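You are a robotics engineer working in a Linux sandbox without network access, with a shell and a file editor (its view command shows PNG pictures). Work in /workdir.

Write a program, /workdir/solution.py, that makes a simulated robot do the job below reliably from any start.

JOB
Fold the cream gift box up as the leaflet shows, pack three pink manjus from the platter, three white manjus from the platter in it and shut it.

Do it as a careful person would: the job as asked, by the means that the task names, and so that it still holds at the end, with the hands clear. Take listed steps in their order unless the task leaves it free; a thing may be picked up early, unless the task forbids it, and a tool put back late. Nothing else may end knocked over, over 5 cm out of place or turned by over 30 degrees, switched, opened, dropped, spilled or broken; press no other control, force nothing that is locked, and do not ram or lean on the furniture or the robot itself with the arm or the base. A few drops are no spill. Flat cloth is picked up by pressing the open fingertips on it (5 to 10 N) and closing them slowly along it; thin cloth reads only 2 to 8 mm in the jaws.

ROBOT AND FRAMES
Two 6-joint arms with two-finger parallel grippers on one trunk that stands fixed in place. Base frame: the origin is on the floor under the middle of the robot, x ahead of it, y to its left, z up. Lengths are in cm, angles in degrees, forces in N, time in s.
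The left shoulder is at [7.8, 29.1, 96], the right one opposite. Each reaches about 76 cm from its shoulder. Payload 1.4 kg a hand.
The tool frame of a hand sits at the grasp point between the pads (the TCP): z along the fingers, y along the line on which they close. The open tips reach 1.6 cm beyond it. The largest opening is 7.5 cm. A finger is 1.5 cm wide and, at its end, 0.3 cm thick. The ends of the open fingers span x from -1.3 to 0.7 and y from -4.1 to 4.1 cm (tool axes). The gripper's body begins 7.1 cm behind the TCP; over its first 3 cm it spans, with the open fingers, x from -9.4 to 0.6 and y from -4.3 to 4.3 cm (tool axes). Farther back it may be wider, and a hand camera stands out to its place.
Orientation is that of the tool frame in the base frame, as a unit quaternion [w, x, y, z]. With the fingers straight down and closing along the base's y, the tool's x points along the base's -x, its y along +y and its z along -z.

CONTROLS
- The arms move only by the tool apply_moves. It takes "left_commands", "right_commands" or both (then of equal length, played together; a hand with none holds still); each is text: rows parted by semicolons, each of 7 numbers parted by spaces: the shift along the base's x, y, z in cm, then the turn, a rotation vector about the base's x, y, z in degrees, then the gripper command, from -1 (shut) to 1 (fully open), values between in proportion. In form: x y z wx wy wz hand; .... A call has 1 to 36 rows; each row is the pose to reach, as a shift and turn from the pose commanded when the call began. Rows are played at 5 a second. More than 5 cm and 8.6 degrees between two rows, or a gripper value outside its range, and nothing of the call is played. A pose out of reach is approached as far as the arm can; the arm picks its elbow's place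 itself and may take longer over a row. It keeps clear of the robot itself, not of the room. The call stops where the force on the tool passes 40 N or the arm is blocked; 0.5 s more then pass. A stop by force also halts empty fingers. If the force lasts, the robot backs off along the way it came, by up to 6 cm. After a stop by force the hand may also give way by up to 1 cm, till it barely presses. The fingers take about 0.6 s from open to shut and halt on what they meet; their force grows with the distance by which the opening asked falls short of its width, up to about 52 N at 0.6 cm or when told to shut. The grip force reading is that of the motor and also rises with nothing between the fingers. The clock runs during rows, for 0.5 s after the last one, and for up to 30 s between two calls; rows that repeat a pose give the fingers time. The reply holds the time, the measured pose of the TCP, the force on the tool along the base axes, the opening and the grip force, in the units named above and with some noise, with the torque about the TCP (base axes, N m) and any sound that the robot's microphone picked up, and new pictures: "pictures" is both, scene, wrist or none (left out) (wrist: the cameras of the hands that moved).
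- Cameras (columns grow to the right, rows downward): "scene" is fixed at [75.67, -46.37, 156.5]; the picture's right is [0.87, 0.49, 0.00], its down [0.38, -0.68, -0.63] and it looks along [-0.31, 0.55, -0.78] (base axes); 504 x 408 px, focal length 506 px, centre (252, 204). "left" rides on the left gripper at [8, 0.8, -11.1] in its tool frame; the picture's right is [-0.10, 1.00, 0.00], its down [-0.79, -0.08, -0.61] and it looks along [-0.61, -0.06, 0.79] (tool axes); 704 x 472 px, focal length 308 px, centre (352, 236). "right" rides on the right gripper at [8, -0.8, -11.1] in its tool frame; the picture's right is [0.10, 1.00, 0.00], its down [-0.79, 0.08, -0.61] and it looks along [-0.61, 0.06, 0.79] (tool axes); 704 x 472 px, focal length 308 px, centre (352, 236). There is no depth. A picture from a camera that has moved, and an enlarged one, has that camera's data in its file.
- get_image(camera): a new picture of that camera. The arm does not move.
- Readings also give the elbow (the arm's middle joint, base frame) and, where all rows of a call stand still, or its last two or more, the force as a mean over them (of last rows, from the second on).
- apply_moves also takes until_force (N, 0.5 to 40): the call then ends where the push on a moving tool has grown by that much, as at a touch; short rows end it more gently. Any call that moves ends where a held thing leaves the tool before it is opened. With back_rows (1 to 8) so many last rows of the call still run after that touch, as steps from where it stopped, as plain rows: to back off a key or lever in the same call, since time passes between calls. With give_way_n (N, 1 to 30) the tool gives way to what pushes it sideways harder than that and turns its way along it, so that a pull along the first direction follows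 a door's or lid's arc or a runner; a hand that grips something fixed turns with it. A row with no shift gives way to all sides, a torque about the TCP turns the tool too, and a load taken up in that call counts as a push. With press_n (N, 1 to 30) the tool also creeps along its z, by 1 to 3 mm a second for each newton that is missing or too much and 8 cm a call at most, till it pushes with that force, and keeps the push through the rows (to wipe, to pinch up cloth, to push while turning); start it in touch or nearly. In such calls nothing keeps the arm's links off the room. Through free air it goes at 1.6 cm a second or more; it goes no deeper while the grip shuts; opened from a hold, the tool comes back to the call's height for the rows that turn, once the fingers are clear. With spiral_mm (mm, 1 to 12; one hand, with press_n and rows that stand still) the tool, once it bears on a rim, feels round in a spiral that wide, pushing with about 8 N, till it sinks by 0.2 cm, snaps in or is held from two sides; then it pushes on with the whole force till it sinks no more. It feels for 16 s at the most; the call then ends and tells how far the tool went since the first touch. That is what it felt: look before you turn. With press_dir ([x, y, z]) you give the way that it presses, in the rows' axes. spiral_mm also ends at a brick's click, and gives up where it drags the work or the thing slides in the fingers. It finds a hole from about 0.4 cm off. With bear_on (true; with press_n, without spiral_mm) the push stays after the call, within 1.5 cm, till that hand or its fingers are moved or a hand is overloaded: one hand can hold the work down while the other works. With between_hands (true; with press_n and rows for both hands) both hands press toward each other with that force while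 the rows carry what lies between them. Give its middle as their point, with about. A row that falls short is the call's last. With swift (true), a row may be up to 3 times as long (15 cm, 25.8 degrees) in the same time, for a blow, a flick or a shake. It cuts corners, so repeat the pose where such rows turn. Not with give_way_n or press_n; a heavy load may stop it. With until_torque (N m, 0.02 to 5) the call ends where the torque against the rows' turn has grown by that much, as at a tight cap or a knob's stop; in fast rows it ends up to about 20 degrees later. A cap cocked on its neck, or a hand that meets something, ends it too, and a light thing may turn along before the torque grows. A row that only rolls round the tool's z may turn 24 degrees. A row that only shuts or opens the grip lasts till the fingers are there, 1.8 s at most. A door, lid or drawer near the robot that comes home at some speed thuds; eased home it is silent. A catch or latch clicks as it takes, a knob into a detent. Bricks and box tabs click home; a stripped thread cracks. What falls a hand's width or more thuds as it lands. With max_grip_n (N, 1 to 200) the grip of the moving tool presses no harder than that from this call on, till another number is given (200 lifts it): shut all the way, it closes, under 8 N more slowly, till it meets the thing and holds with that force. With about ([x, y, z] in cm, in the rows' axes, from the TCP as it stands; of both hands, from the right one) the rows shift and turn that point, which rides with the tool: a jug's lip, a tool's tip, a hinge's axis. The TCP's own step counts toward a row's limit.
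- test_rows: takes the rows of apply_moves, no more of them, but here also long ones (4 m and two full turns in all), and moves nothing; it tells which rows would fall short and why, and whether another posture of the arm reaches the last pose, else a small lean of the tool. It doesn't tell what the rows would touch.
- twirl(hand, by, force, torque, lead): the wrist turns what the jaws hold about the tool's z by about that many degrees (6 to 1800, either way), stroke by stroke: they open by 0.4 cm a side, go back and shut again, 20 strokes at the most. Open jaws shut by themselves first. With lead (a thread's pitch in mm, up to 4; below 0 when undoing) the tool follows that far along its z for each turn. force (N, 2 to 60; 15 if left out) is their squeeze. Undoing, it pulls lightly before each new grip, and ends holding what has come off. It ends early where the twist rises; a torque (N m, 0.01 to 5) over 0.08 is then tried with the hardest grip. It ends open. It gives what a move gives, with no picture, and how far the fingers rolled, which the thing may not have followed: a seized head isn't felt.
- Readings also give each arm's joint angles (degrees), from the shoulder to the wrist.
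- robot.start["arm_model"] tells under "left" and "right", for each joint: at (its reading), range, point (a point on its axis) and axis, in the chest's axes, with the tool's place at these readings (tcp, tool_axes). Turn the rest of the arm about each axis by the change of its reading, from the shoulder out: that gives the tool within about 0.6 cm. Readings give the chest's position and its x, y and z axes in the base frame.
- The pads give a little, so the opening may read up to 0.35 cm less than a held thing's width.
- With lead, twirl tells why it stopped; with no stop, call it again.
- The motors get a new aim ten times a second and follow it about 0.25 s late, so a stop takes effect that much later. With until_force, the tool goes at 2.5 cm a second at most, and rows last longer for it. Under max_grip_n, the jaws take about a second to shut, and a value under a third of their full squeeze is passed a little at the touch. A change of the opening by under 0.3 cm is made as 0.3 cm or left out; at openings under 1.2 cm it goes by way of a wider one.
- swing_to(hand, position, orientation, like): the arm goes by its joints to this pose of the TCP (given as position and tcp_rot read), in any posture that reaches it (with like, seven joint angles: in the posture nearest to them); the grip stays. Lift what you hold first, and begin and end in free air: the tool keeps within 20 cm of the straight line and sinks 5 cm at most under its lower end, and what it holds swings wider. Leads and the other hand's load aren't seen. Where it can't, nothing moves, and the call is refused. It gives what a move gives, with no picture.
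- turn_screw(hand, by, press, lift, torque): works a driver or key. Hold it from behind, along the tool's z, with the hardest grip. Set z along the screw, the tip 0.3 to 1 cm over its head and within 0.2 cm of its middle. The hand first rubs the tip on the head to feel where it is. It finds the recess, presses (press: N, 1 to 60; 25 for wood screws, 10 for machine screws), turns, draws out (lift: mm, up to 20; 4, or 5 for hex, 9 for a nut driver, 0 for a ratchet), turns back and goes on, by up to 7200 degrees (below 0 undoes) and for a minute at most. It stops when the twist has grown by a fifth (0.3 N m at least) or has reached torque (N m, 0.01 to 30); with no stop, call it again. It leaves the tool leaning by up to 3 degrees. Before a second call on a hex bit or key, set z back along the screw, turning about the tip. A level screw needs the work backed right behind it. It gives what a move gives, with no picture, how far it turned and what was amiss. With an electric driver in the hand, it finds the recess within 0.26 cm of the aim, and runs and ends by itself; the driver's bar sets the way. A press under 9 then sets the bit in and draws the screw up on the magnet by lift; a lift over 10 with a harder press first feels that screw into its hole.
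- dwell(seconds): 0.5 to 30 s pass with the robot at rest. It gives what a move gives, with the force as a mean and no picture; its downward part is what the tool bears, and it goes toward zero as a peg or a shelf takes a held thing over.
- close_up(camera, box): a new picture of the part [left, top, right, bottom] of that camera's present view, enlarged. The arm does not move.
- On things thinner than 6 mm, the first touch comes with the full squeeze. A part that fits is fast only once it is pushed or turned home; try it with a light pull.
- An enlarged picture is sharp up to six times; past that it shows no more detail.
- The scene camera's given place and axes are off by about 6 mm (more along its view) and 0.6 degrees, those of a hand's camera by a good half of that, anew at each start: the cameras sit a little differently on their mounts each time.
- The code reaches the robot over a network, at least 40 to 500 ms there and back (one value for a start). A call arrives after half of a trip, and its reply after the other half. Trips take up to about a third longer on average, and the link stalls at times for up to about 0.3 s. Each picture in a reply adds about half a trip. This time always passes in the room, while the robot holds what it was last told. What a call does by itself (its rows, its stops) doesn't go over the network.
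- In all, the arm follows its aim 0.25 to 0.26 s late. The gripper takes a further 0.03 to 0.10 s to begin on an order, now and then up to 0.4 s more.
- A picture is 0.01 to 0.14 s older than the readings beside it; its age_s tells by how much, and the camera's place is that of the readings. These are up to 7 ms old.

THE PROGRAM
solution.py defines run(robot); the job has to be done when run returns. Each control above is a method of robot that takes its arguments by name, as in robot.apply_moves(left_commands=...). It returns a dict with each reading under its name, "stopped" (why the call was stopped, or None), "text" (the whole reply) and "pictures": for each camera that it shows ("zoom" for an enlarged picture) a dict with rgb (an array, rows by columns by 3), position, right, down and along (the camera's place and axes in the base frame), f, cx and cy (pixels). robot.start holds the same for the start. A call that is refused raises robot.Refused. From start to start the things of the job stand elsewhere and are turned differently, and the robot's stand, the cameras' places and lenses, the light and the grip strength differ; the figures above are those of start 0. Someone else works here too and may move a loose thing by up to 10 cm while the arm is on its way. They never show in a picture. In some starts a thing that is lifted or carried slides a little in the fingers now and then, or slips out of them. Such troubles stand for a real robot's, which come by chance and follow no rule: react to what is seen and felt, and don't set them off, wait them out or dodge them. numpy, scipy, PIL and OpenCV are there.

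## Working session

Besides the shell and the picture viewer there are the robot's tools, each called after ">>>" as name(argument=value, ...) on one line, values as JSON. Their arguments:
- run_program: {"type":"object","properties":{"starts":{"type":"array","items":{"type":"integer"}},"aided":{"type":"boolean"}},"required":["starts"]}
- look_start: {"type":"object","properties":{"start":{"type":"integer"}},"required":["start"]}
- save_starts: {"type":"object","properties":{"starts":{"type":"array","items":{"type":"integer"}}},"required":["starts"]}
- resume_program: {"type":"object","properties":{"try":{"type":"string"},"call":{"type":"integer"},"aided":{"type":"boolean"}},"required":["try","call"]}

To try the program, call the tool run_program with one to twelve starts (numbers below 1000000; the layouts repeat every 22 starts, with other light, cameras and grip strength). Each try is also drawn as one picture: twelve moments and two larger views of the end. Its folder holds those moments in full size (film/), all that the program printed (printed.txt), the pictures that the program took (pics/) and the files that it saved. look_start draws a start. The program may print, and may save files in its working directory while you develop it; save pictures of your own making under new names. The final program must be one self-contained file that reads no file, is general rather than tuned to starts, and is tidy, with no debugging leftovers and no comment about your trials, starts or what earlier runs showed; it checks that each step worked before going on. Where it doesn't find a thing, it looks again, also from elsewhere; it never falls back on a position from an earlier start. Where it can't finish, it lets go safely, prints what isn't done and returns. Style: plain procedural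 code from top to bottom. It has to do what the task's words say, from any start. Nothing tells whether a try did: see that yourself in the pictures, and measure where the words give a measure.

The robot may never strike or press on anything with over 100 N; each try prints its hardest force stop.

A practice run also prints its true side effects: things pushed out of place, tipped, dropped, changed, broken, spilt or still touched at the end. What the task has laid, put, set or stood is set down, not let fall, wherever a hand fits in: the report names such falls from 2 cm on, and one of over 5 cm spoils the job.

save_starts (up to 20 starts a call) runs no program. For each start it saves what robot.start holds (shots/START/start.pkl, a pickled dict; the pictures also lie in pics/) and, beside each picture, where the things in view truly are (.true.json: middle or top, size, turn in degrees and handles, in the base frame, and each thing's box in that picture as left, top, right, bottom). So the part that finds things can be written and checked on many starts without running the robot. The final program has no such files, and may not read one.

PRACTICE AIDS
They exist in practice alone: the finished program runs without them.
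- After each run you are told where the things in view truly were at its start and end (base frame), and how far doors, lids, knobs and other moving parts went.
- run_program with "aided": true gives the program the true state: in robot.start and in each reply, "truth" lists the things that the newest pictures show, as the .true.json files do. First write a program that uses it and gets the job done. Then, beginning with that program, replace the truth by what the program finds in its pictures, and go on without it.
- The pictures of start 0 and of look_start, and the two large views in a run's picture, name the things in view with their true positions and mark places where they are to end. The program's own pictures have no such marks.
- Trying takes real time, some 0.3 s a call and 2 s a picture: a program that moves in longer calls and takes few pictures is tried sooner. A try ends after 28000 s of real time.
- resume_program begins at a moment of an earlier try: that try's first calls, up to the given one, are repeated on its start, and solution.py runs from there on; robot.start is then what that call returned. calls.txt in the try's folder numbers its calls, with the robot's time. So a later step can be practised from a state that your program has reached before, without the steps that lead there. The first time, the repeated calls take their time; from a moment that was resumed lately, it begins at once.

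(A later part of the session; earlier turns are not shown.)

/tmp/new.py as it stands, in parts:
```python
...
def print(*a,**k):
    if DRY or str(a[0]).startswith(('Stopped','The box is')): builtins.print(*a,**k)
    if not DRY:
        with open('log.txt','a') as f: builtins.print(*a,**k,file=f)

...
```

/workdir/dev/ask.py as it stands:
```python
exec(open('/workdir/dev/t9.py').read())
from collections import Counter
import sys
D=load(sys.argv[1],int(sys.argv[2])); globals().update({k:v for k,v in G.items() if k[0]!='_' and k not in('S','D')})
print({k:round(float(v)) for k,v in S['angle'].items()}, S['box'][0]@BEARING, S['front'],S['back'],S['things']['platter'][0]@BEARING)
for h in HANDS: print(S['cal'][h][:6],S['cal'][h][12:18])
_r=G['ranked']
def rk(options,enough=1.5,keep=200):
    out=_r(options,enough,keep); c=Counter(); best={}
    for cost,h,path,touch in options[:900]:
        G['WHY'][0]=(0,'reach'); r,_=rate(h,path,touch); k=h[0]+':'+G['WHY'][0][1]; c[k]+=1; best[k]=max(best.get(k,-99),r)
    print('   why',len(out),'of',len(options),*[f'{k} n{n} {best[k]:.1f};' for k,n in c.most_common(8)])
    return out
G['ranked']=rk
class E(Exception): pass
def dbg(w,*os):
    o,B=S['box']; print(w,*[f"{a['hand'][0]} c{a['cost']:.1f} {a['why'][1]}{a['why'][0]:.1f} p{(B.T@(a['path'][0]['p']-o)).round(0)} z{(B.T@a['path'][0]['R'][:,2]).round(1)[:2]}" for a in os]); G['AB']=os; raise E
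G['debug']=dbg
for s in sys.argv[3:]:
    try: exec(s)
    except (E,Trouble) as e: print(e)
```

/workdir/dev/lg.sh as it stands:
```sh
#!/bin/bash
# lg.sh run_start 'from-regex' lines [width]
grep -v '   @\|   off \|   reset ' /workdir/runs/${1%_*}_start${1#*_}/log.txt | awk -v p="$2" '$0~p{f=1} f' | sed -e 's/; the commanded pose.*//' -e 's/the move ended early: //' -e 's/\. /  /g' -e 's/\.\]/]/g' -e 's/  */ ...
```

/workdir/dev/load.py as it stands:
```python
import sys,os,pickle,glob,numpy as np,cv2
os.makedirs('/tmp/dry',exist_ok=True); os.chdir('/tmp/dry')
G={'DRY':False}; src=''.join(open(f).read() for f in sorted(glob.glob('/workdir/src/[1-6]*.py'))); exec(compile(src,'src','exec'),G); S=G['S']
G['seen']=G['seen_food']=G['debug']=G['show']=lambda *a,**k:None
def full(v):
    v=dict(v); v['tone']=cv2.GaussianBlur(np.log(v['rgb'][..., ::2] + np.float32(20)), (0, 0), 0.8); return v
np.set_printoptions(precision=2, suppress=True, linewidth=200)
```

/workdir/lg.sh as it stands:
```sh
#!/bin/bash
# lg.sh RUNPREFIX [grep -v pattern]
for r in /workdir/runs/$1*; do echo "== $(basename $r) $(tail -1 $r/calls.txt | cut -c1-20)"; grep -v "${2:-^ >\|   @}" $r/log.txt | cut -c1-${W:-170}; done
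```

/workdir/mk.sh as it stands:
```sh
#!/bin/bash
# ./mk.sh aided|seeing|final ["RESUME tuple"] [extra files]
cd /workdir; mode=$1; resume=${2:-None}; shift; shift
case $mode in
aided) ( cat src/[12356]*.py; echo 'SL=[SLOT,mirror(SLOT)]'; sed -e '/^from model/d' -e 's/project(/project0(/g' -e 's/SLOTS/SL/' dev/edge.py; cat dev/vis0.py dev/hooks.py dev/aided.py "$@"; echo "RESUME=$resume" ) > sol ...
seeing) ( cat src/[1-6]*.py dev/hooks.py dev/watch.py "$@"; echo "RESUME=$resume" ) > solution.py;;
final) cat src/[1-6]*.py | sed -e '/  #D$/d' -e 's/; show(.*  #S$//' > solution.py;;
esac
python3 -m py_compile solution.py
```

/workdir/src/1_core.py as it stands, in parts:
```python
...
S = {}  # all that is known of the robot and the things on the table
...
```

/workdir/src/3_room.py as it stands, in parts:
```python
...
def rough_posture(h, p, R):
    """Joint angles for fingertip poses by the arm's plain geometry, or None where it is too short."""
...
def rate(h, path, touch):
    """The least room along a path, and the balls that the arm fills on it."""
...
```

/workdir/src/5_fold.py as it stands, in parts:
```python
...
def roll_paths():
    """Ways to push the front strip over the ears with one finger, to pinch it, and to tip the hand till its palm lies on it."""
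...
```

>>> resume_program(try="099_start31", call=377, aided=true)

```text
start 31: the program ran to its end; ended at 1298 s after 142 calls; force stops 0; side effects: none; picture: runs/103_start31/film.png
truly, at the start (base frame, cm): cream gift box middle [37.3, 16.7, 72.1], turned -44.0 degrees; pink manju middle [48.6, -6.6, 74.2], turned -45.0 degrees; cream gift box inside top [37.4, 16.8, 72.3], turned -44.0 degrees; pink manju middle [59.6, 4.5, 74.2], turned -45.0 degrees; pink manju middle [54.1, -1.1, 74.2], turned -45.0 degrees; white manju middle [59.8, -6.7, 74.2], turned -45.0 degrees; white manju middle [65.3, -1.2, 74.2], turned -45.0 degrees; white manju middle [54.2, -12.2, 74.2], turned -45.0 degrees; cream gift box left front ear middle [21.0, 18.1, 72.1], turned to -0.0 degrees (shut 90.0, open 0.0); cream gift box front wall middle [30.2, 9.3, 72.1], turned to -0.0 degrees (shut 90.0, open 0.0); cream gift box left side middle [28.1, 25.5, 72.1], turned to 0.0 degrees (shut 90.0, open 0.0); cream gift box wall top middle [28.2, 7.2, 72.1], turned to -0.0 degrees (shut 90.0, open 0.0); cream gift box inner wall middle [26.2, 5.2, 72.1], turned to -0.0 degrees (shut 90.0, open 0.0); cream gift box left back ear middle [35.2, 32.8, 72.1], turned to 0.0 degrees (shut 90.0, open 0.0); cream gift box back wall middle [44.4, 24.1, 72.1], turned to -0.0 degrees (shut 90.0, open 0.0); cream gift box right front ear middle [39.3, 0.5, 72.1], turned to -0.0 degrees (shut 90.0, open 0.0)
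truly, at the end (base frame, cm): cream gift box middle [28.3, 15.9, 72.2], turned -41.0 degrees; pink manju middle [48.6, -6.6, 74.2], turned -45.0 degrees; cream gift box inside top [28.4, 16.0, 72.3], turned -41.0 degrees; pink manju middle [59.6, 4.5, 74.2], turned -45.0 degrees; pink manju middle [54.1, -1.1, 74.2], turned -45.0 degrees; white manju middle [59.8, -6.7, 74.2], turned -45.0 degrees; white manju middle [65.3, -1.2, 74.2], turned -45.0 degrees; white manju middle [54.2, -12.2, 74.2], turned -45.0 degrees; cream gift box left back ear middle [27.6, 26.2, 74.7], turned to 90.7 degrees (shut 90.0, open 0.0); cream gift box back wall middle [35.1, 23.5, 72.1], turned to -0.0 degrees (shut 90.0, open 0.0); cream gift box lid middle [41.5, 30.8, 72.1], turned to 0.0 degrees (shut 90.0, open 0.0); cream gift box right lid wing middle [49.3, 24.3, 74.0], turned to 76.6 degrees (shut 90.0, open 0.0); cream gift box right back ear middle [38.6, 16.5, 74.7], turned to 90.7 degrees (shut 90.0, open 0.0); cream gift box left lid wing middle [33.0, 38.7, 72.2], turned to 0.2 degrees (shut 90.0, open 0.0); cream gift box left side middle [20.7, 22.6, 74.7], turned to 89.2 degrees (shut 90.0, open 0.0); cream gift box right side middle [35.9, 9.2, 74.7], turned to 90.1 degrees (shut 90.0, open 0.0)
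truly, parts that move: cream gift box left front ear turns from 90 (shut) to 0 (open) degrees: -0 at the start, -0 to -0 on the way, -0 at the end; cream gift box front wall turns from 90 (shut) to 0 (open) degrees: -0 at the start, -0 to -0 on the way, -0 at the end; cream gift box left side turns from 90 (shut) to 0 (open) degrees: 0 at the start, 0 to 89.3 on the way, 89.2 at the end; cream gift box wall top turns from 90 (shut) to 0 (open) degrees: -0 at the start, -0 to -0 on the way, -0 at the end; cream gift box inner wall turns from 90 (shut) to 0 (open) degrees: -0 at the start, -0 to -0 on the way, -0 at the end; cream gift box left back ear turns from 90 (shut) to 0 (open) degrees: 0 at the start, 0 to 90.7 on the way, 90.7 at the end; cream gift box back wall turns from 90 (shut) to 0 (open) degrees: -0 at the start, -0.3 to -0 on the way, -0 at the end; cream gift box right front ear turns from 90 (shut) to 0 (open) degrees: -0 at the start, -0 to -0 on the way, -0 at the end
The box is folded, packed and shut.
```

```bash
cd /workdir; d=$(ls -d runs/*_start31 | tail -1); echo $d; grep '^T\|Stopped' $d/log.txt | cut -c1-220
```

```text
runs/103_start31
T 19 | S8ro | S8ro | S8ro
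T 25>19 | S16ro | S14ro | S14ro
T 19 hold5 | S13ro | S13ro | S13ro
T 19 out4 | S9ro | S9ro | ok(F21 z-0.9 r-0.7)/ok/S3ro
T 19 in3 | S10ro | S8ro | S8ro
T 27 | S12ro | S12ro | S12ro
T 11 | S4ro | ok(F13 z-0.6 r-0.5)/ok/S3ro | ok(F12 z-0.6 r-0.5)/ok/ok
T 19 swift | S8ro | S10ro | S8ro
T press | ok(F14 z-0.6 r2.9)/ok F15 up:stopped in row 3 (right hand): z0.1 | ok(F15 z-0.6 r2.8)/ok F16 up:stopped in row 3 (right hand): z0.1
The box is folded, packed and shut.
```

```bash
cd /workdir
dev/lg.sh 099_108 'roll the front' 24 210; grep -B3 'roll the front' runs/099_start108/log.txt | grep '@'; echo; dev/lg.sh 099_106 'raise the front' 16 230; echo; dev/lg.sh 099_22 'raise the front' 14 230
```

```text
 > roll the front r c0.0 wt1.6 p[4 -15 8] z[0 0.2] l c1.3 rbe2.1 p[-0 4 0] z[-0.1 -0.3] ap1.5
[236] raised R [3.8 -9.3 7.6] e[0 -0.3 -0.3] F[1 -5 1] g4.8 fw=65 wt=5 iw=70 rs=81 box[0.6 0.7]1
[241] roll 168 R [3.9 -8 5.9] e[0.1 -0.2 -0.3] F[-0 0 3] g5.8 fw=73 wt=9 iw=89 box[0.6 0.7]1
[242] roll 187 R [3.8 -7.1 5.4] e[0 -0 0.3] F[2 -6 2] g5.8 fw=81 iw=90 box[0.6 0.7]1
[247] roll 205 R [3.6 -6.4 4.2] e[-0.2 0.1 0 ] F[-1 1 4] g4.4 fw=85 iw=104 rs=83 rfe=89 box[0.6 0.7]1
[248] roll 220 R [3.7 -6.4 3.3] e[-0.1 -0.2 -0.1] F[0 -4 4] g3.4 fw=89 iw=119 rs=85 box[0.6 0.7]1
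[249] close R [3.6 -6.5 2.6] e[-0.2 -0.1 -0.3] F[-0 -2 9] g2.5 fw=90 wt=16 iw=127 rs=86 box[0.6 0.7]1
[250] pinch R [3.6 -7.1 2.6] e[-0.2 0.1 0.3] F[0 -2 6] g1.1 wt=48 iw=125 rs=87 box[0.6 0.7]1
[252] eased R [3.9 -6.9 2.6] e[0.1 0.4 0.2] F[1 -1 2] g1.5 wt=41 box[0.6 0.7]1
[253] tipped R [3.7 -7 2.9] e[-0.1 0.3 0.6] F[1 0 2] g1.3 wt=47 iw=123 box[0.6 0.7]1
 # 254 stopped in row 8 (right hand): the arm was blocked
 joints [65.0, 85.1, 0.0, 21.0, 80.7, 116.7, -67.4] [-0.6, -1.1, 1.2] [ 67 99 25 84 123 -65]
[255] relaxed R [3.5 -7.1 3 ] e[-0.3 0.2 0.7] F[-3 4 5] g0.9 wt=63 iw=116 rs=88 box[0.4 0.8]-0
[256] seat R [3.1 -7.1 2.1] e[-0.7 0.1 -0.2] F[-3 3 6] g0.9 wt=62 iw=117 box[0.4 0.8]-0
[257] pinch R [3.1 -7.2 2 ] e[-0.7 0 -0.3] F[-3 2 7] g0.9 box[0.4 0.8]-0
[259] eased R [3.2 -7.1 2.2] e[-0.6 0.2 -0.1] F[-2 0 2] g0.9 wt=58 iw=120 box[0.4 0.8]-0
[260] tipped R [3.4 -7.1 2.4] e[-0.4 0.1 0.1] F[2 2 6] g0.9 wt=60 iw=119 box[0.4 0.7]-0
 # 261 right hand out of reach, approached as far as the arm can: row 8 (row 8: the arm would meet the robot's body; short by 0.6 cm and 1.0 degrees)
 # 261 heard: click, click
 # 261 stopped in row 8 (right hand): the arm was blocked
 joints [65.1, 87.3, 0.0, 17.2, 81.7, 116.4, -67.1] [1.2, 0.9, 5.1] [ 67 99 25 84 123 -65]
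[262] loose R [3.3 -6.8 2.5] e[-0.5 0.4 0.2] F[-1 4 3] g1.9 fw=89 wt=87 iw=93 rs=89 box[0.2 0.9]-0
[263] down R [3.1 -7.4 1.5] e[-2.8 5.6 7.2] F[0 0 27] g1.9 wt=88 box[0.2 0.9]-0
[264] dwell R [3.1 -7.4 1.6] e[-2.7 5.7 7.3] F[-0 0 28] g1.9 box[0.2 0.9]-0
   @ 230 cpu 74 wall 980

Trying to raise the front wall: stopped in row 8 (left hand): the force on the tool passed its limit at 40 N (the readings are from after the stop)
 = [207] look u20.4 v40.8 -45 q0.93 e[ 0.1 -0.1] 1 ls81 fw-0 wt-0
 > lift the front r c1.3 rs1.5 p[8 -15 3] z[-0.1 0 ] l c0.9 ls0.3 p[-4 -6 0] z[0.3 -0.2] ap0.2
[214] up R [5.9 -14.7 5 ] e[-0.6 -0.5 -0.2] F[8 -3 -1] g6.6 iw=3 wt=4 fw=30 lfe=89 box[0.3 0.3]-1
 = [220] look u20.4 v40.8 -46 q0.93 e[ 0.1 -0.1] 0 fw10 wt-0 iw3
 > move the box l c0.0 base2.9 p[10 3 7] z[0 0] 
[226] moved L [10.4 1.2 3.4] e[-0.1 -0.3 -0 ] F[1 1 -0] g0.2 fw=11 rs=88 box[ 0.1 -1.2]1
 = [229] look u20.2 v39.3 -45 q0.93 e[ 0.1 -0.1] 0
 > raise the front r c0.9 robot3.5 p[-0 -16 5] z[0 0.2] l c1.7 lbe1.2 p[-0 4 0] z[0.3 -0.1] ap1.1
[236] over R [-0.2 -5.8 9.1] e[-0.2 -0.2 0.3] F[-0 -5 0] g6.5 iw=7 wt=8 fw=75 ls=81 box[0.3 0.3]0
[238] pinch R [-0.1 -9.4 7.4] e[-0.1 -0.4 -0.1] F[1 1 0] g0.2 iw=11 wt=11 fw=68 box[0.3 0.3]0
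[239] bent R [-0.2 -13.2 2.6] e[-0.2 -0.2 -0.2] F[1 4 2] g0.2 iw=82 fw=6 box[0.3 0.3]0
 = [247] look u20.2 v39.3 -45 q0.90 e[ 0.1 -0.2] 0 fw25 wt5 iw46
 > roll the front r c0.0 wt1.6 p[-4 -16 8] z[0 0.2] l c1.4 rbe1.7 p[0 6 0] z[0.2 -0.4] ap2.2
[254] raised R [-3.7 -9.3 7.7] e[0.1 -0.2 -0.4] F[1 -6 1] g4.8 iw=68 wt=6 fw=66 box[0.3 0.3]0
[259] roll 168 R [-3.5 -7.9 5.9] e[0.3 -0.2 -0.4] F[-0 -0 2] g5.7 iw=88 wt=9 fw=74 box[0.3 0.3]0

Trying to raise the front wall: the right hand is held up
 = [225] look u21.2 v39.2 -47 q0.94 e[-0 0] -0 fw1 wt-1 iw6
 > lift the front r c1.4 rs1.7 p[8 -15 3] z[-0.1 0 ] l c1.2 ls0.3 p[-4 -6 0] z[0.3 -0.2] ap1.1
 # 232 stopped in row 24 (left hand): the force on the tool passed its limit at 40 N (the readings are from after the stop)
 joints [38.8, 55.5, 0.0, 74.7, 52.5, 83.7, -4.5] [19.6, 33.7, 0.0, 127.4, 6.7, 79.9, 75.8] [-0.9, 0.2, 0.4] [0.1, 1.4, 1.8] [39 56 66 61 67 -5] [ 19 41 129 1 84 76]
Trying to raise the front wall: stopped in row 24 (left hand): the force on the tool passed its limit at 40 N (the readings are from after the stop)
 = [243] look u21.1 v39.1 -49 q0.95 e[-0 -0] -0 ls80 fw2 wt-1
 > move the box l c0.0 base2.9 p[11 3 7] z[0 0] 
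[249] moved L [11.1 3.5 3.2] e[-0.1 -0.2 -0.2] F[-3 -2 -0] g0.2 fw=5 rs=90 box[1.9 0.9]3
 = [252] look u22.0 v39.2 -46 q0.96 e[-0.1 -0.1] -0
 > lift the front r c2.0 rs1.7 p[8 -15 3] z[-0.1 -0 ] l c0.9 fw0.7 p[-2 -7 0] z[0.1 -0.5] ap-0.1
[259] up R [6.3 -14.5 4.8] e[-0.3 -0.3 -0.4] F[7 -4 -2] g6.6 fw=32 wt=4 ls=79 iw=2 rs=84 box[1 0.7]-0
 = [265] look u22.0 v39.2 -46 q0.95 e[-0.1 0 ] -0 fw12 wt1 iw0
 > raise the front r c0.3 rfe3.6 p[0 -16 6] z[-0 0.2] l c1.6 lbe1.1 p[0 4 0] z[0.3 -0.1] ap1.4
```

```bash
cd /workdir; ./mk.sh seeing; cat dev/t9.py | head -20; cat > /tmp/q.py <<'E'
def opts():
    o,B=S['box']
    for cost,h,path,touch in roll_paths():
        if h!='right': continue
        G['WHY'][0]=(0,'reach'); r,_=rate(h,path,touch)
        qs=[rough_posture(h,w['p'],w['R']) for w in path]
        qs=np.array([q if q is not None else np.full(6,np.nan) for q in qs])
        print('x%.0f z%s c%.1f room %.1f %s'%((B.T@(path[0]['p']-o))[0],(B.T@path[3]['R'][:,2]).round(2)[:2],cost,r,G['WHY'][0][1]),'min',np.nanmin(qs,0).round(),'max',np.nanmax(qs,0).round(),int(np.isnan(qs[:,0]).sum()))
opts()
E
cd dev; python3 ask.py 099_start108 230 "exec(open('/tmp/q.py').read())" "roll_front()" 2>&1 | cut -c1-200
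```

```text
exec(open('/workdir/dev/load.py').read())
def load(run,n):
    a,b,r,_=pickle.load(open('/workdir/runs/%s/state_%d.pkl'%(run,n),'rb')); S.update(a); S['reply']=r; return b
{'rs': 82, 'ls': 84, 'lbe': 91, 'rbe': 90, 'rfe': 88, 'lfe': 98, 'fw': 29, 'wt': 5, 'iw': 46} [17.61 39.41 72.  ] 19.511188248228528 76.68198996869162 [37.39 41.71 72.4 ]
[ 0.03 -0.44  0.18  0.6  -0.88 -1.88] [ 0.14 -0.53  0.01 -0.14 -0.01 -0.03]
[-0.51  0.06 -0.22  3.31 -1.25 -1.07] [-0.12 -1.14  0.18  0.81 -0.08 -0.  ]
x-4 z[0.  0.1] c0.3 room 1.6 wt min [44. 34. 54. 34. 63. 89.] max [ 56.  67. 100.  57.  92. 101.] 0
x-4 z[0.  0.2] c0.0 room 1.6 wt min [44. 30. 55. 24. 63. 89.] max [ 56.  67. 108.  57.  93. 101.] 0
x-4 z[-0.15  0.1 ] c1.1 room 1.6 wt min [44. 34. 57. 31. 63. 89.] max [ 52.  67. 102.  54.  83.  97.] 0
x-4 z[-0.15  0.19] c0.8 room 1.6 wt min [44. 30. 58. 21. 63. 89.] max [ 52.  67. 109.  54.  84.  97.] 0
x-4 z[0.15 0.1 ] c1.1 room 1.6 wt min [44. 35. 50. 38. 63. 89.] max [ 60.  67.  97.  62. 101. 105.] 0
x-4 z[0.15 0.19] c0.8 room 1.2 robot min [44. 31. 50. 28. 63. 89.] max [ 60.  67. 105.  61. 102. 105.] 0
x4 z[0.  0.1] c0.3 room 1.6 wt min [ 55.  34.  32.  34.  91. -80.] max [ 64.  81.  99.  73. 118. -69.] 0
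x4 z[0.  0.2] c0.0 room 1.6 wt min [ 55.  30.  32.  25.  91. -80.] max [ 64.  81. 107.  73. 118. -69.] 0
x4 z[0.15 0.1 ] c1.1 room 1.6 wt min [ 58.  37.  32.  36. 100. -77.] max [ 64.  81.  97.  73. 118. -69.] 0
x4 z[0.15 0.19] c0.8 room 1.6 wt min [ 58.  33.  32.  27. 100. -77.] max [ 64.  81. 104.  73. 118. -69.] 0
x4 z[-0.15  0.1 ] c1.1 room 1.6 wt min [ 52.  33.  32.  33.  83. -83.] max [ 64.  81. 101.  73. 118. -69.] 0
x4 z[-0.15  0.19] c0.8 room 1.6 wt min [ 52.  28.  32.  23.  83. -83.] max [ 64.  81. 109.  73. 118. -69.] 0
   why 18 of 24 r:wt n11 1.6; l:reach n6 -99.0; l:wt n4 1.6; l:robot n2 1.5; r:robot n1 1.2;
   why 3 of 2250 r:reach n508 -99.0; r:iw n342 -0.5; r:fw n29 -1.3; r:wt n9 -1.4; r:robot n8 -1.4; r:rs n3 -1.9; r:ls n1 -1.2;
   why 584 of 2250 l:iw n473 2.3; l:lbe n286 1.9; l:ls n96 0.9; l:rbe n32 1.5; l:table n6 -1.2; l:fw n5 -1.2; l:wt n2 -1.8;
roll the front r c0.0 wt1.6 p[  4. -15.   8.] z[0.  0.2] l c1.3 rbe2.1 p[-0.  4.  0.] z[-0.1 -0.3]
```

```bash
cd /workdir; for d in runs/097_* runs/099_*; do python3 - $d <<'E'
import sys,re
L=open(sys.argv[1]+'/log.txt').read().split('\n')
for i,l in enumerate(L):
    if l.startswith(' > roll the front'):
        u=[x for x in L[:i] if 'look u' in x][-1]
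        j=next(k for k in range(i+1,len(L)) if 'look u' in L[k] or k==len(L)-1)
        seg=L[i:j]
        print(sys.argv[1][5:],re.search(r'u[\d.]+ v[\d.]+',u).group(0),re.sub(r'\.(?=[ \]])','',l[18:])[:92],'| pinches',sum('pinch' in x for x in seg),'clicks',sum(x.count('click') for x in seg if 'heard' in x))
E
done
```

```text
097_start44 u21.3 v39.2 r c0.0 wt1.6 p[-4 -16 8] z[-0 0.2] l c1.4 rbe1.8 p[0 6 0] z[0.2 -0.4] ap2.4 | pinches 2 clicks 2
097_start47 u21.5 v39.0 r c0.0 wt1.6 p[-4 -16 8] z[-0 0.2] l c1.4 rbe1.7 p[0 5 0] z[0.2 -0.4] ap3.1 | pinches 3 clicks 2
097_start48 u21.2 v38.9 r c0.0 wt1.6 p[-4 -16 8] z[0 0.2] l c1.4 rbe1.5 p[0 6 0] z[0.2 -0.4] ap3.9 | pinches 2 clicks 2
097_start49 u20.8 v37.2 r c0.0 wt1.6 p[-4 -16 8] z[-0 0.2] l c1.4 rbe1.4 p[-0 5 0] z[0.2 -0.5] ap3.7 | pinches 2 clicks 2
097_start50 u17.9 v38.9 r c0.0 wt1.6 p[-4 -16 8] z[0 0.2] l c1.4 rbe1.9 p[-0 6 0] z[0.2 -0.4] ap2.6 | pinches 2 clicks 2
097_start51 u17.5 v37.3 r c0.0 wt1.6 p[4 -16 8] z[0 0.2] l c1.3 rbe2.1 p[0 4 0] z[-0.1 -0.3] ap1.4 | pinches 2 clicks 2
097_start52 u21.1 v39.0 r c0.0 wt1.6 p[-4 -16 8] z[0 0.2] l c1.3 lbe1.6 p[-0 4 0] z[0.2 -0.5] ap2.1 | pinches 2 clicks 2
097_start54 u21.8 v39.1 r c0.0 wt1.6 p[-4 -16 8] z[0 0.2] l c1.3 lbe1.4 p[-0 4 0] z[0.2 -0.5] ap1.6 | pinches 2 clicks 2
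097_start55 u21.4 v39.1 r c0.0 wt1.6 p[-4 -16 8] z[0 0.2] l c1.3 lbe1.4 p[-0 4 0] z[0.2 -0.5] ap1.8 | pinches 2 clicks 2
097_start56 u21.4 v39.0 r c0.0 wt1.6 p[-4 -16 8] z[0 0.2] l c1.3 lbe1.4 p[-0 4 0] z[0.2 -0.5] ap2.0 | pinches 2 clicks 2
097_start57 u21.8 v37.5 r c0.0 wt1.6 p[-4 -16 9] z[-0 0.2] l c1.3 lbe1.5 p[0 4 0] z[0.2 -0.5] ap2.0 | pinches 2 clicks 2
097_start62 u20.2 v39.3 r c0.0 wt1.6 p[-4 -16 8] z[0 0.2] l c1.4 rbe1.6 p[0 6 0] z[0.2 -0.4] ap2.2 | pinches 2 clicks 2
099_start106 u20.2 v39.3 r c0.0 wt1.6 p[-4 -16 8] z[0 0.2] l c1.4 rbe1.7 p[0 6 0] z[0.2 -0.4] ap2.2 | pinches 1 clicks 2
099_start108 u17.6 v39.4 r c0.0 wt1.6 p[4 -15 8] z[0 0.2] l c1.3 rbe2.1 p[-0 4 0] z[-0.1 -0.3] ap1.5 | pinches 2 clicks 2
099_start22 u22.1 v39.2 r c0.0 wt1.6 p[-4 -16 8] z[-0 0.2] l c1.3 lbe1.5 p[-0 4 0] z[0.2 -0.5] ap1.4 | pinches 0 clicks 0
099_start22 u22.1 v39.0 r c0.1 wt1.6 p[4 -12 10] z[-0 0.2] l c1.6 rbe1.6 p[-0 5 0] z[0.2 -0.4] ap1.7 | pinches 2 clicks 2
099_start26 u21.5 v38.9 r c0.0 wt1.6 p[-4 -16 8] z[0 0.2] l c1.3 lbe1.5 p[0 4 0] z[0.2 -0.5] ap1.4 | pinches 1 clicks 2
099_start31 u21.1 v37.9 r c0.0 wt1.6 p[-4 -16 8] z[0 0.2] l c1.4 rbe1.5 p[-0 6 0] z[0.2 -0.5] ap2.9 | pinches 5 clicks 2
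099_start39 u22.0 v38.4 r c0.0 wt1.6 p[-4 -16 8] z[-0 0.2] l c1.3 lbe1.5 p[-0 4 0] z[0.2 -0.5] ap2.6 | pinches 3 clicks 2
```

```bash
cd /workdir; cat src/6_pack.py
```

```text
# ---------------------------------------------------------------- packing
GRIP_POINT = np.array([-0.25, 0.0, -0.9])
SLOTS = {'pink': [(0, -3.0), (-6.0, -3.0), (6.0, -3.0)], 'white': [(0, 3.2), (-6.0, 3.2), (6.0, 3.2)]}
CARRY_HEIGHT = TABLE + 7.8


def grips(h, centre, gap, touch):
    """Ways to stand over a manju with level jaws, each a path from the carrying height down to it."""
    options = []
    for bearing, pitch in product(range(-90, 91, 15), (-15, 0, 10, 20, 27, 34, 40, 45, 49, 52)):
        ahead = turn(bearing * UP) @ radial(h, centre)
        R = turn(-pitch * cross(UP, ahead)) @ frame(-UP, -ahead)
        p = centre + 0.2 * UP - R @ GRIP_POINT
        path = [way(p + rise * UP, R, gap) for rise in (CARRY_HEIGHT - centre[2], 3, 1.5, 0)]
        q = posture(h, path[0]['p'], R)
        if q is not None:
            straight_elbow = max(0, 41 - q[2]) / 8
            options.append((abs(bearing) / 150 + abs(pitch) / 80 + straight_elbow, h, path, touch))
    return ranked(options, enough=0.8)


def pitch_of(way_in):
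    return np.degrees(np.arcsin(-way_in['path'][0]['R'][2, 0]))


def free_places(colour):
    """Places on the floor of the box for a manju, with the cost of each."""
    inside = [m['at'] for m in S['manjus'] if in_box(m['at'])]
    places = []
    for row in SLOTS:
        for i, (x, y) in enumerate(SLOTS[row]):
            shifts = sorted(product(np.arange(-1, 1.1, 0.5), repeat=2), key=lambda d: np.hypot(*d))
            spots = [W(x + dx, y + dy, 1.7) for dx, dy in shifts if abs(x + dx) < 6.6 and -3.6 < y + dy < 3.8]
            spots = [p for p in spots if all(np.linalg.norm(p - q) > 5.2 for q in inside)]
            if spots:
                places.append((3 * (row != colour) + 0.5 * (i > 0), spots[0]))
    return sorted(places, key=lambda o: o[0])[:3]


def crossings(h, start, end):
    """Ways to carry a manju from over one place to over another, straight or round the wing."""
    options, spin = [], rotvec(end['R'] @ start['R'].T)
    for via in [(start['p'] + end['p']) / 2] + [W(11, y, CARRY_HEIGHT - TABLE - 0.7) for y in (-4, 0, 4)]:
        places = np.r_[np.linspace(start['p'], via, 4), np.linspace(via, end['p'], 4)[1:]]
        gone = np.r_[0, np.cumsum(np.linalg.norm(np.diff(places, axis=0), axis=1))]
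        path = [way(p, turn(spin * part / (gone[-1] + 1e-9)) @ start['R'], 4.5) for p, part in zip(places, gone)]
        options.append((gone[-1] / 8, h, path, [name for name in PANELS if name not in family(['bw'])]))
    return ranked(options, enough=3.0)


def take_hold(h, manju, down):
    """Go down a path to where the hand sees the manju, and close on it gently. Returns the path as it was taken."""
    travel(h, down[0]['p'], down[0]['R'], down[0]['gap'])
    move(speed=1.5, hold=1, **{h: down[1]})
    try:
        shift = (sight_manju(h, manju) - manju['at']) * [1, 1, 0]
        path = [dict(w, p=w['p'] + shift) for w in down]
        move(speed=1.0, hold=1, **{h: path[1:3]})
        settle(h)
        move(speed=0.7, hold=1, **{h: way(aim(h)[0] + path[3]['p'] - path[2]['p'])}); show('down', [h])  #S
        move(hold=8, options=dict(max_grip_n=3.5), **{h: way(gap=0.0)}); show('grip', [h])  #S
        if not 3.4 < S['reply'][h + '_finger_gap'] < 5.2:
            raise Trouble('the manju is not in the jaws')
    except Trouble:
        move(speed=1.5, **{h: [way(gap=down[0]['gap']), way(), way(), down[0]]})
        park(h)
        raise
    return path


def set_down(h, path, above):
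    """Lower the manju along a path till it stands, let go of it and rise again."""
    move(speed=1.0, hold=1, **{h: [dict(w, p=w['p'] + above * UP, gap=0.0) for w in path[1:3]]})
    settle(h)
    move(speed=0.5, hold=1, **{h: way(aim(h)[0] - 1.4 * UP)}); show('set', [h])  #S
    held = S['reply'][h + '_finger_gap'] > 3.4
    move(hold=3, **{h: way(gap=path[0]['gap'])})
    move(speed=1.0, options=dict(max_grip_n=200), **{h: [way(aim(h)[0] + 1.5 * UP), path[1], path[0]]})
    if not held:
        raise Trouble('the manju has slipped out')


def transfer(manju):
    """Take a manju gently, carry it low over the wall and set it down in the box."""
    S['manjus'] = [m for m in S['manjus'] if m is not manju]
    try:
        plans = []
        for h in HANDS:
            picks = grips(h, manju['at'], 5.9 if in_box(manju['at']) else 7.0, ('table', 'platter'))
            for cost, place in free_places(manju['colour']) if picks else ():
                for a, b in product(picks, grips(h, place, 5.7, ('table',))):
                    tilt = abs(pitch_of(a) - pitch_of(b))
                    plans.append((cost + a['cost'] + b['cost'] - 3 * (a['room'] + b['room']) + tilt / 12 + 9 * (tilt > 25),
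                                  tilt, a, b, place))
    finally:
        S['manjus'].append(manju)
    for _, tilt, a, b, place in sorted(plans, key=lambda o: o[0])[:30]:
        across = crossings(a['hand'], a['path'][0], b['path'][0])
        if across and across[0]['room'] > 1:
            break
    else:
        raise NoRoom('the manju is out of reach')
    debug('pack', a, b, across[0])  #D
    h, over, across = a['hand'], b['path'], across[0]['path']
    down = take_hold(h, manju, a['path'])
    low = down[3]['p'][2] - pose(h)[0][2]
    try:
        move(speed=1.5, spin=5, **{h: [dict(w, gap=0.0) for w in across]})
        confirm_box()
    except Trouble:
        if S['reply'][h + '_finger_gap'] > 3.4:
            move(speed=1.5, spin=5, **{h: [dict(w, gap=0.0) for w in across[:0:-1] + down[:1]]})
            set_down(h, down, -low)
        raise
    set_down(h, over, 1.6 * np.sin(np.radians(tilt)) - low)
    manju.update(at=place, packed=True)
    park(h)


def rim_pushes(p, inward, step, cost):
    """Ways to push at a point of the platter's rim with shut fingers."""
    options = []
    for h, pitch, side, roll in product(HANDS, (0, 20, 35, 45, 55), range(-30, 31, 15), (-80, -40, 0, 40, 80)):
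        if from_shoulder(h, p) < 55 + 0.4 * pitch:
            R = tool(h, p, pitch, side, roll)
            path = [way(p - 1.6 * inward + z * UP, R, 0.0, -force * UP) for z, force in ((4, 0), (0.5, 0), (-0.1, 2))]
            path.append(way(p - 0.1 * UP, R, 0.0, 2.5 * inward - 2 * UP))
            if posture(h, p + step, R) is not None:
                options.append((cost + pitch / 100 + abs(side) / 80 + abs(roll) / 400, h, path, ('table', 'platter')))
    return options


def astray(pushed):
    """The share of their limits that the platter's shift and turn have used up."""
    return max(np.hypot(*pushed[:2]) / 5, abs(pushed[2]) / 30)


def push_platter(cost):
    """Push the platter where the slide and turn to be expected cost least, and keep count of them."""
    centre, axes, half = S['things']['platter']
    heavy = np.mean([centre] + [m['at'] for m in S['manjus'] if not m['packed']], 0)
    pushes = []
    for k, sense, offset, slant, length in product((0, 1), (-1, 1), np.linspace(-0.8, 0.8, 9), (-15, 0, 15), (1.5, 2.5, 3.5)):
        inward = sense * axes[:, k]
        p = centre - (half[k] + 0.4) * inward + offset * half[1 - k] * axes[:, 1 - k]
        step, lever = length * turn(slant * UP) @ inward, (p - heavy) * [1, 1, 0]
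        spin = cross(lever, step) / (80 + lever @ lever)
        shift = step + cross(spin, centre - p)
        if beside_platter(S['box'], shift) > 0.5 and ((centre + shift) @ BEARING)[1] > S['front'] + 8:
            pushes.append((cost(shift, np.degrees(spin)) + 5 * abs(spin[2]), p, inward, step, shift))
    for price, p, inward, step, shift in sorted((o for o in pushes if o[0] < -0.3), key=lambda o: o[0]):
        for a in ranked(rim_pushes(p, inward, step, price))[:1]:
            debug('move the platter', a); print('   expect', step @ BEARING, shift @ BEARING)  #D
            h, path = a['hand'], a['path']
            travel(h, path[0]['p'], path[0]['R'], 0.0)
            move(speed=0.7, hold=1, **{h: path[1:] + [way(path[3]['p'] + step)]}); show('pushed', [h])  #S
            move(speed=1.0, **{h: [way(aim(h)[0] - 1.5 * inward, push=np.zeros(3)), way(path[0]['p'] + step)]})
            park(h)
            S['things']['platter'] = centre + shift, axes, half
            look()
            now = S['things']['platter']
            S['pushed'] = S['pushed'] + now[0] - centre + rotvec(now[1] @ axes.T)
            print('   pushed', S['pushed'] @ BEARING)  #D
            return
    raise NoRoom('no room to move the platter')


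def distance(point):
    return min(from_shoulder(h, point) for h in HANDS)


def fetch(manju):
    """Bring the platter a little nearer for a manju on it that lies too far away."""
    def cost(shift, spin):
        moved = manju['at'] + shift + cross(np.radians(spin), manju['at'] - centre)
        return max(distance(moved) - distance(manju['at']), -3) + 2 * max(0, astray(S['pushed'] + shift + spin) - 0.75)

    centre, axes, half = S['things']['platter']
    if distance(manju['at']) < 62 or box_distance((manju['at'] - centre) @ axes, half) > 2:
        raise Trouble('there is no room for a hand at the manju')
    push_platter(cost)


def bring_food():
    """Bring all manjus within reach while they still load the platter evenly, so that it slides straight."""
    def far():
        return [m for m in S['manjus'] if not m['packed'] and all(
            posture(h, m['at'] + 1.2 * radial(h, m['at']), tool(h, m['at'], 52)) is None for h in HANDS)]

    with suppress(Trouble):
        persist('bring the platter nearer', lambda: not far(), lambda: fetch(far()[0]), (), tries=3)


def put_platter_back():
    persist('put the platter back', lambda: astray(S['pushed']) < 0.87,
            lambda: push_platter(lambda shift, spin: 5 * (max(0.4, astray(S['pushed'] + shift + spin)) - astray(S['pushed']))), ())


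def pack(colour):
    def left():
        return sorted((m for m in S['manjus'] if m['colour'] == colour and not m['packed']),
                      key=lambda m: (not in_box(m['at']), (m['at'] @ BEARING)[1]))

    def step():
        manju = left()[S['attempt'] // 2 % len(left())]
        slots = [W(x, y, 1.7) for row in SLOTS.values() for x, y in row]
        if not manju['seen']:
            park(*HANDS, aside=1.0)
        elif np.linalg.norm(slots - manju['at'], axis=1).min() < 0.9:
            manju['packed'] = True
        else:
            try:
                transfer(manju)
            except NoRoom:
                fetch(manju)

    for count in (2, 1, 0):
        persist('pack a %s manju' % colour, lambda: len(left()) <= count, step, (), lambda: bring(20, 32), tries=7)


# ---------------------------------------------------------------- shutting

def tucking(x, R):
    """Waypoints of a fingertip that bends the flap in and goes down with it behind the front wall."""
    flap, path = angle('lf'), []
    for lid, bend in ((64, flap - 30), (64, flap), (64, (flap + 112) / 2), (64, 112), (70, 112), (75, 108)):
        p, P = on_panel('lf', x, 30.0, bw=90, l=lid, lf=bend)
        p = p - 0.25 * P[:, 2] + V(0, 0.6, 0)
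        path.append(way(p, R, 0.0, 0.07 * max(0, bend - flap) * unit(W(x, 7.65, 5.3) - p)))
    return path + [way(W(x, -10.5, 7.5), R, 0.0, np.zeros(3))]


def tuckers(h):
    """Ways for a hand to pin the front wall while the lid comes over, and then to tuck the flap."""
    options = []
    for x, pitch, slant, flip in product((0, 1.5, 3), (0.85, 1.1), (-0.3, 0, 0.3), (-1, 1)):
        R = leaning((slant, pitch, -1), (flip, 0, 0))
        seat = finger(R, UP, W(x, -6.7, 5.3), 1.8, -9 * UP)
        path = [way(seat['p'] + V(0, y, z), R, 1.8, np.zeros(3)) for y, z in ((-2.5, 2.5), (-0.1, 0.8))] + [seat]
        path.append(dict(path[1], p=path[1]['p'] + V(0, -1, 0.4), gap=2.4))
        path += [way(W(x, y, z), R, 0.0, np.zeros(3)) for y, z in ((-10.3, 6.3), (-10.8, 10))]
        options.append((abs(x) / 5 + abs(slant) * 2 + 1.1 - pitch, h, path + tucking(x, R), ('fw', 'wt', 'iw', 'rfe', 'lfe')))
    return options


def astride(x, pitch, flip, lid, force):
    """A waypoint with one open finger behind the back wall and the other on the lid."""
    slope = np.radians(90 - lid)
    R = leaning((pitch, -np.tan(slope + np.arcsin(1.5 * np.cos(slope) / 7.6)), -1), (flip, 0, 0))
    return finger(R, V(0, 1, 0), W(x, 7.85, 4.0), 7.4, force * V(0, -np.sin(slope), -np.cos(slope)), bw=90, l=lid)


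def lid_swings():
    """Ways for the left hand to swing the lid over and to end astride its crease."""
    back, lid = angle('bw'), min(angle('l'), 53)
    upright = min(lid + 8, 54)
    states = [dict(bw=a, l=b) for a, b in np.linspace((back, lid), (90, upright), 2 + int(max(0, 90 - back)) // 10)]
    states += [dict(bw=90, l=a) for a in np.linspace(upright, 56, 2 + int(56 - upright) // 10)[1:]]
    # A lid that is creased already is pushed low, or it would bend on and its wings would catch the back ears.
    depths = ([20, 70, 115, 146], [0.5, 2.5, 3, 9.8]) if lid < 12 else ([20, 80, 105, 144, 146], [0.5, 2.5, 12.5, 12, 9.8])
    options = []
    for x, pitch, lean, flip in product((0, 1.5, 3), (0, 0.2, 0.4, 0.6, 0.8), (0.15, 0.3, 0.5), (-1, 1)):
        path = []
        for state in states:
            total = state['bw'] + state['l']
            edge, P = on_panel('l', x, 27.25, **state)
            fingers = pitch * np.interp(total, [60, 150], [1, 0.6]), -np.interp(total, [30, 80, 146], [lean, 0.55, 0.7]), -1
            R = leaning(fingers, (flip, 0, 0))
            depth = np.interp(total, *depths)
            p = touching(R, edge, P[:, 2], P[:, 1], depth)[0]
            force = np.interp(depth, [9.8, 12.5], [1.3, 2.5])
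            path.append(finger(R, V(0, -1, 0), p, np.interp(total, [100, 146], [0, 7.4]), force * P[:, 2], **state))
        shutting = [astride(x, 0.6 * pitch, flip, l, force) for l, force in ((58, 1.5), (64, 1.5), (70, 2), (77, 5), (90, 10))]
        behind = dict(shutting[0], p=shutting[0]['p'] + V(0, 1.6, -0.6), push=-1.5 * UP)
        before = dict(path[0], p=path[0]['p'] + V(0, 2.5, 0), push=np.zeros(3))
        path = [dict(before, p=before['p'] + 3 * UP), before] + path + [behind] + shutting
        options.append((abs(x) / 10 + pitch + 2 * (0.5 - lean), 'left', path, ('l', 'lf', 'bw')))
    return options


def shut_lid():
    def offset(a, b):
        return abs((a['path'][-1]['p'] - b['path'][-1]['p']) @ V(1, 0, 0))

    def backing(w, tuck):
        return dict(w, push=w['push'] - 0.6 * tuck['push'] * [1, 1, 0])

    a, b = choose_pair(lid_swings(), tuckers, 'shut the lid', offset)
    h, path, k, pin, origin = a['hand'], a['path'], b['hand'], b['path'], W(0, 0, 0)
    travel(k, pin[0]['p'], pin[0]['R'], pin[0]['gap'], confirm_box)
    move(speed=0.7, hold=1, **{k: pin[1:3]}); show('seat', [k])  #S
    travel(h, path[0]['p'], path[0]['R'], path[0]['gap'])
    move(speed=1.0, **{h: path[1:3]})
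    for w in path[3:-4]:
        move(speed=0.7, hold=1, **{h: w})
        if miss(h) @ unit(w['push']) > 1.3:
            raise Trouble('the lid sticks')
    show('lid', [h])  #D
    with suppress(Slip):
        move(speed=0.7, **{k: [way(gap=2.4, push=np.zeros(3)), pin[3]]})
    move(speed=0.7, **{k: pin[3:6], h: [path[-5], path[-5], path[-4]]}); show('free', [h])  #S
    for _ in range(4):
        short, slid = 63 - sight_lid(62), W(0, 0, 0) - origin
        if short < 2.5:
            break
        shift, origin = slid if np.linalg.norm(slid) > 0.3 else -0.08 * min(short, 5) * UP, W(0, 0, 0)
        path = [dict(w, p=w['p'] + shift) for w in path]
        move(speed=0.7, hold=1, **{h: path[-4]}); show('lower', [h])  #S
    tuck = tucking((pin[2]['p'] - W(0, 0, 0)) @ V(1, 0, 0), pin[2]['R'])
    move(speed=0.5, **{k: tuck[:2]})
    move(speed=0.4, hold=1, **{k: tuck[2:4], h: [backing(path[-4], w) for w in tuck[2:4]]}); show('tuck')  #S
    move(speed=0.3, hold=1, **{k: tuck[4:6], h: [backing(w, t) for w, t in zip(path[-3:], tuck[4:6])]}); show('in')  #S
    move(speed=0.4, hold=1, **{k: way(push=np.zeros(3)), h: path[-2]})
    move(speed=0.7, **{k: tuck[6]})
    S['angle'].update(bw=90, l=80, lf=95)
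    park(k)
    move(speed=0.5, hold=1, **{h: path[-1]})
    bear_on_lid(h)


def bear_on_lid(h):
    move(hold=2, **{h: way(push=-14 * UP)}); show('press', [h])  #S
    call('dwell', seconds=8)
    S['angle'].update(bw=90, l=90, lf=88)
    move(speed=0.5, **{h: [way(push=np.zeros(3)), way(aim(h)[0] + V(0, 0.5, 4))]})
    park(h)
    call('dwell', seconds=5)


def press_lid():
    """Press down a lid whose flap is in but which stands a little open."""
    options = []
    for h, x, y, pitch in product(HANDS, (-3, 0, 3), (20, 23), (0, 15, 30)):
        ajar, shut = on_panel('l', x, y)[0], on_panel('l', x, y, bw=90, l=90)[0]
        R = tool(h, shut, pitch)
        options.append((abs(x) / 6 + (23 - y) / 6 + pitch / 30, h, [way(ajar + 3 * UP, R, 0.0), way(shut, R, 0.0)], ('l', 'lf')))
    a = choose(options, 'press the lid down')
    h, (above, down) = a['hand'], a['path']
    travel(h, above['p'], above['R'], 0.0, confirm_box)
    move(speed=0.5, **{h: down})
    bear_on_lid(h)


def shut_box():
    def tucked():
        return angle('bw') + angle('l') > 163

    persist('shut the lid', lambda: angle('bw') > 80 and angle('bw') + angle('l') > 174.5,
            lambda: press_lid() if tucked() else shut_lid(), ('bw', 'l', 'lf'), lambda: tucked() or bring(20, 32))


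# ---------------------------------------------------------------- the job

def run(robot):
    steps = [('find the things and calibrate the arms', survey),
             ('fold the tray', fold_tray),
             ('fold the back wall, the wings and the flap', fold_lid),
             ('bring the manjus within reach', bring_food),
             ('pack the pink manjus', lambda: pack('pink')),
             ('pack the white manjus', lambda: pack('white')),
             ('leave the platter at its place', put_platter_back),
             ('shut the box', shut_box)]
    begin(robot)
    steps = resumed(robot, steps)  #D
    for i, (_, step) in enumerate(steps):
        try:
            step()
        except (Trouble, ArithmeticError, LookupError, ValueError) as trouble:
            withdraw()
            print('Stopped: %s. Not done: %s.' % (trouble, '; '.join(what for what, _ in steps[i:])))
            return
    print('The box is folded, packed and shut.')
```

```bash
cd /workdir; dev/lg.sh 099_22 'roll the front' 14 170; echo; dev/lg.sh 099_31 '] close' 38 130 | grep -v joints; echo; cat runs/098_start108/printed.txt | cut -c1-200
```

```text
 > roll the front r c0.0 wt1.6 p[-4 -16 8] z[-0 0.2] l c1.3 lbe1.5 p[-0 4 0] z[0.2 -0.5] ap1.4
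[290] raised R [-4 -9.4 7.7] e[-0.2 -0.3 -0.4] F[1 -6 0] g4.7 fw=64 wt=6 iw=69 box[1 0.6]-0
[294] roll 168 R [-3.9 -7.9 5.9] e[-0.1 -0.2 -0.3] F[-1 -3 2] g5.7 fw=67 wt=9 iw=92 box[1 0.6]-0
[295] roll 187 R [-3.9 -7.1 5.3] e[-0.1 0.1 0.3] F[-1 -5 4] g5.7 lfe=94 fw=75 iw=93 box[1 0.6]-0
[300] roll 205 R [-3.8 -5.4 4.3] e[-0 1 0.1] F[-0 -2 13] g4.5 lfe=111 fw=92 ls=85 iw=94 box[1 0.6]-0
Trying to lock the front wall: the right hand is held up
 = [313] look u22.1 v39.0 -45 q0.94 e[-0 -0] -1 ls83 fw51 wt7 iw72
 > roll the front r c0.1 wt1.6 p[4 -12 10] z[-0 0.2] l c1.6 rbe1.6 p[-0 5 0] z[0.2 -0.4] ap1.7
[320] raised R [3.5 -8.7 5.9] e[-0.3 -0.4 -0.5] F[-0 -3 2] g5.5 fw=68 wt=4 ls=82 box[1.1 0.7]-1
[324] roll 187 R [3.6 -7.2 4.8] e[-0.2 -0.1 -0.3] F[-1 1 3] g5.8 fw=82 wt=6 iw=103 rfe=88 box[1.1 0.7]-1
[325] roll 205 R [3.7 -6.3 4.1] e[-0.1 0.1 -0.1] F[-0 -4 4] g4.3 fw=84 iw=112 box[1.1 0.7]-1
[326] roll 220 R [3.8 -6 3.2] e[-0 0.2 -0.3] F[-1 -0 3] g3.5 fw=88 wt=8 iw=122 rfe=89 rs=86 box[1.1 0.7]-1
[327] close R [3.7 -6.4 2.2] e[-0.1 -0 -0.7] F[0 -0 10] g2.5 fw=90 wt=17 iw=131 box[1.1 0.7]-1
[328] pinch R [3.7 -7.1 2.1] e[-0.1 0.1 -0.2] F[0 0 4] g0.8 wt=57 iw=122 rs=88 box[1.1 0.7]-1

[230] close R [-4 -6.6 3 ] e[-0.2 -0.3 0 ] F[-1 0 12] g2.9 ls=84 wt=12 iw=120 box[0.7 0.5]0
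[231] close R [-4.1 -6.8 2.7] e[-0.3 -0.2 0 ] F[-0 -1 14] g2.8 wt=16 iw=122 box[0.7 0.5]0
[232] pinch R [-3.8 -7.2 2.9] e[0 0.1 0.6] F[1 1 7] g1.1 lfe=90 ls=87 wt=45 iw=125 box[0.7 0.5]0
[234] eased R [-3.8 -6.8 3.1] e[0 0.4 0.8] F[0 2 2] g1.5 wt=35 iw=124 box[0.7 0.5]0
[235] tipped R [-3.6 -6.8 3.2] e[0.2 0.4 0.9] F[0 -2 3] g1.4 wt=38 box[0.7 0.5]0
 # 236 stopped in row 8 (right hand): the arm was blocked
[237] relaxed R [-3.9 -6.6 3.9] e[-0.1 0.6 1.6] F[4 3 6] g1.2 wt=39 box[0.8 0.9]0
[238] seat R [-4.2 -6.9 3.3] e[-0.4 0.4 1 ] F[1 2 12] g1.2 wt=42 iw=123 box[0.8 0.9]0
[239] pinch R [-4.2 -6.9 3.3] e[-0.4 0.3 1 ] F[2 2 9] g0.9 wt=49 iw=125 box[0.8 0.9]0
[240] seat R [-4.2 -6.9 3.4] e[-0.4 0.3 1.1] F[2 -0 10] g1.0 wt=50 iw=122 box[0.8 0.9]0
[241] pinch R [-4.2 -7 3.2] e[-0.4 0.3 0.9] F[1 4 11] g0.8 wt=53 iw=124 box[0.8 0.9]0
[242] seat R [-4.2 -6.9 3.3] e[-0.4 0.3 1 ] F[2 1 10] g1.0 iw=121 box[0.8 0.9]0
[243] pinch R [-4.2 -7 3.2] e[-0.4 0.3 0.9] F[2 3 11] g0.8 iw=123 box[0.8 0.9]0
[244] seat R [-4.2 -6.9 3.3] e[-0.4 0.3 1 ] F[2 -1 9] g1.0 iw=121 box[0.8 0.9]0
[245] pinch R [-4.2 -7 3.2] e[-0.4 0.3 0.9] F[2 4 11] g0.8 wt=55 iw=123 box[0.8 0.9]0
[247] eased R [-4.1 -6.8 3.3] e[-0.3 0.5 1 ] F[1 -0 4] g1.0 wt=48 box[0.8 0.9]0
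[248] tipped R [-4 -6.8 3.4] e[-0.2 0.4 1.1] F[0 -2 6] g0.9 wt=55 iw=121 box[0.8 0.9]0
 # 249 heard: click, click
 # 249 stopped in row 9 (right hand): the arm was blocked
[250] loose R [-3.9 -6.9 2.7] e[-0.1 0.4 0.4] F[0 3 4] g1.9 ls=89 wt=89 iw=90 box[0.8 1 ]0
 # 251 stopped in row 8 (right hand): the arm was blocked (hand on something outside)
 = [262] look u21.1 v38.4 -44 q0.85 e[-0 -0] 0 rfe86 fw90 wt80 iw100
 > move the box l c0.0 base2.9 p[10 3 7] z[0 0] 
[268] moved L [-1.7 -9.5 3.3] e[-0 -0.1 -0.1] F[1 1 -2] g0.2 rfe=90 rs=90 box[-11.1 -11.7]0
 = [271] look u9.3 v26.2 -45 q0.82 e[-0 -0.2] 1
 > fold the tuck flap l c0.0 lf6.9 p[0 29 3] z[-0 -0.1] r c0.7 lbe1.1 p[-3 17 0] z[-0.1 0.4] ap1.3
[279] up L [-0.2 27.3 2 ] e[-0.2 -0.1 -0.7] F[-0 13 -0] g6.6 lf=25 box[0.8 0.4]1
 # 281 stopped in row 9 (right hand): the arm was blocked (hand on something outside)
Trying to fold the tuck flap: stopped in row 9 (right hand): the arm was blocked (hand on something outside)
 = [293] look u9.3 v26.1 -45 q0.82 e[ 0 -0.2] 1 lf8
 > fold the tuck flap l c0.2 lf6.9 p[6 29 4] z[0 -0.2] r c1.4 lbe0.9 p[6 17 0] z[0.2 0.5] ap0.7
[301] over L [6 23.6 3.2] e[0 -0.6 0.3] F[1 4 1] g3.8 lf=116 box[0.8 0.4]1
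 # 303 stopped in row 12 (right hand): the arm was blocked (hand on something outside)

Trying to fold the right side: the right hand is held up
Trying to lock the front wall: the right hand cannot reach [37.9  7.8 74.3]
While withdrawing: the right hand cannot reach [34.5  7.9 81. ]
While withdrawing: the right hand cannot reach [34.5  7.9 81. ]
Trying to lock the front wall: the tabs do not click
Trying to lock the front wall: the tabs do not click
Trying to lock the front wall: the right hand is held up
Trying to lock the front wall: the right hand is held up
Trying to lock the front wall: the right hand is held up
Trying to lock the front wall: the right hand is held up
Stopped: could not lock the front wall. Not done: fold the tray; fold the back wall, the wings and the flap; bring the manjus within reach; pack the pink manjus; pack the white manjus; leave the platt
```

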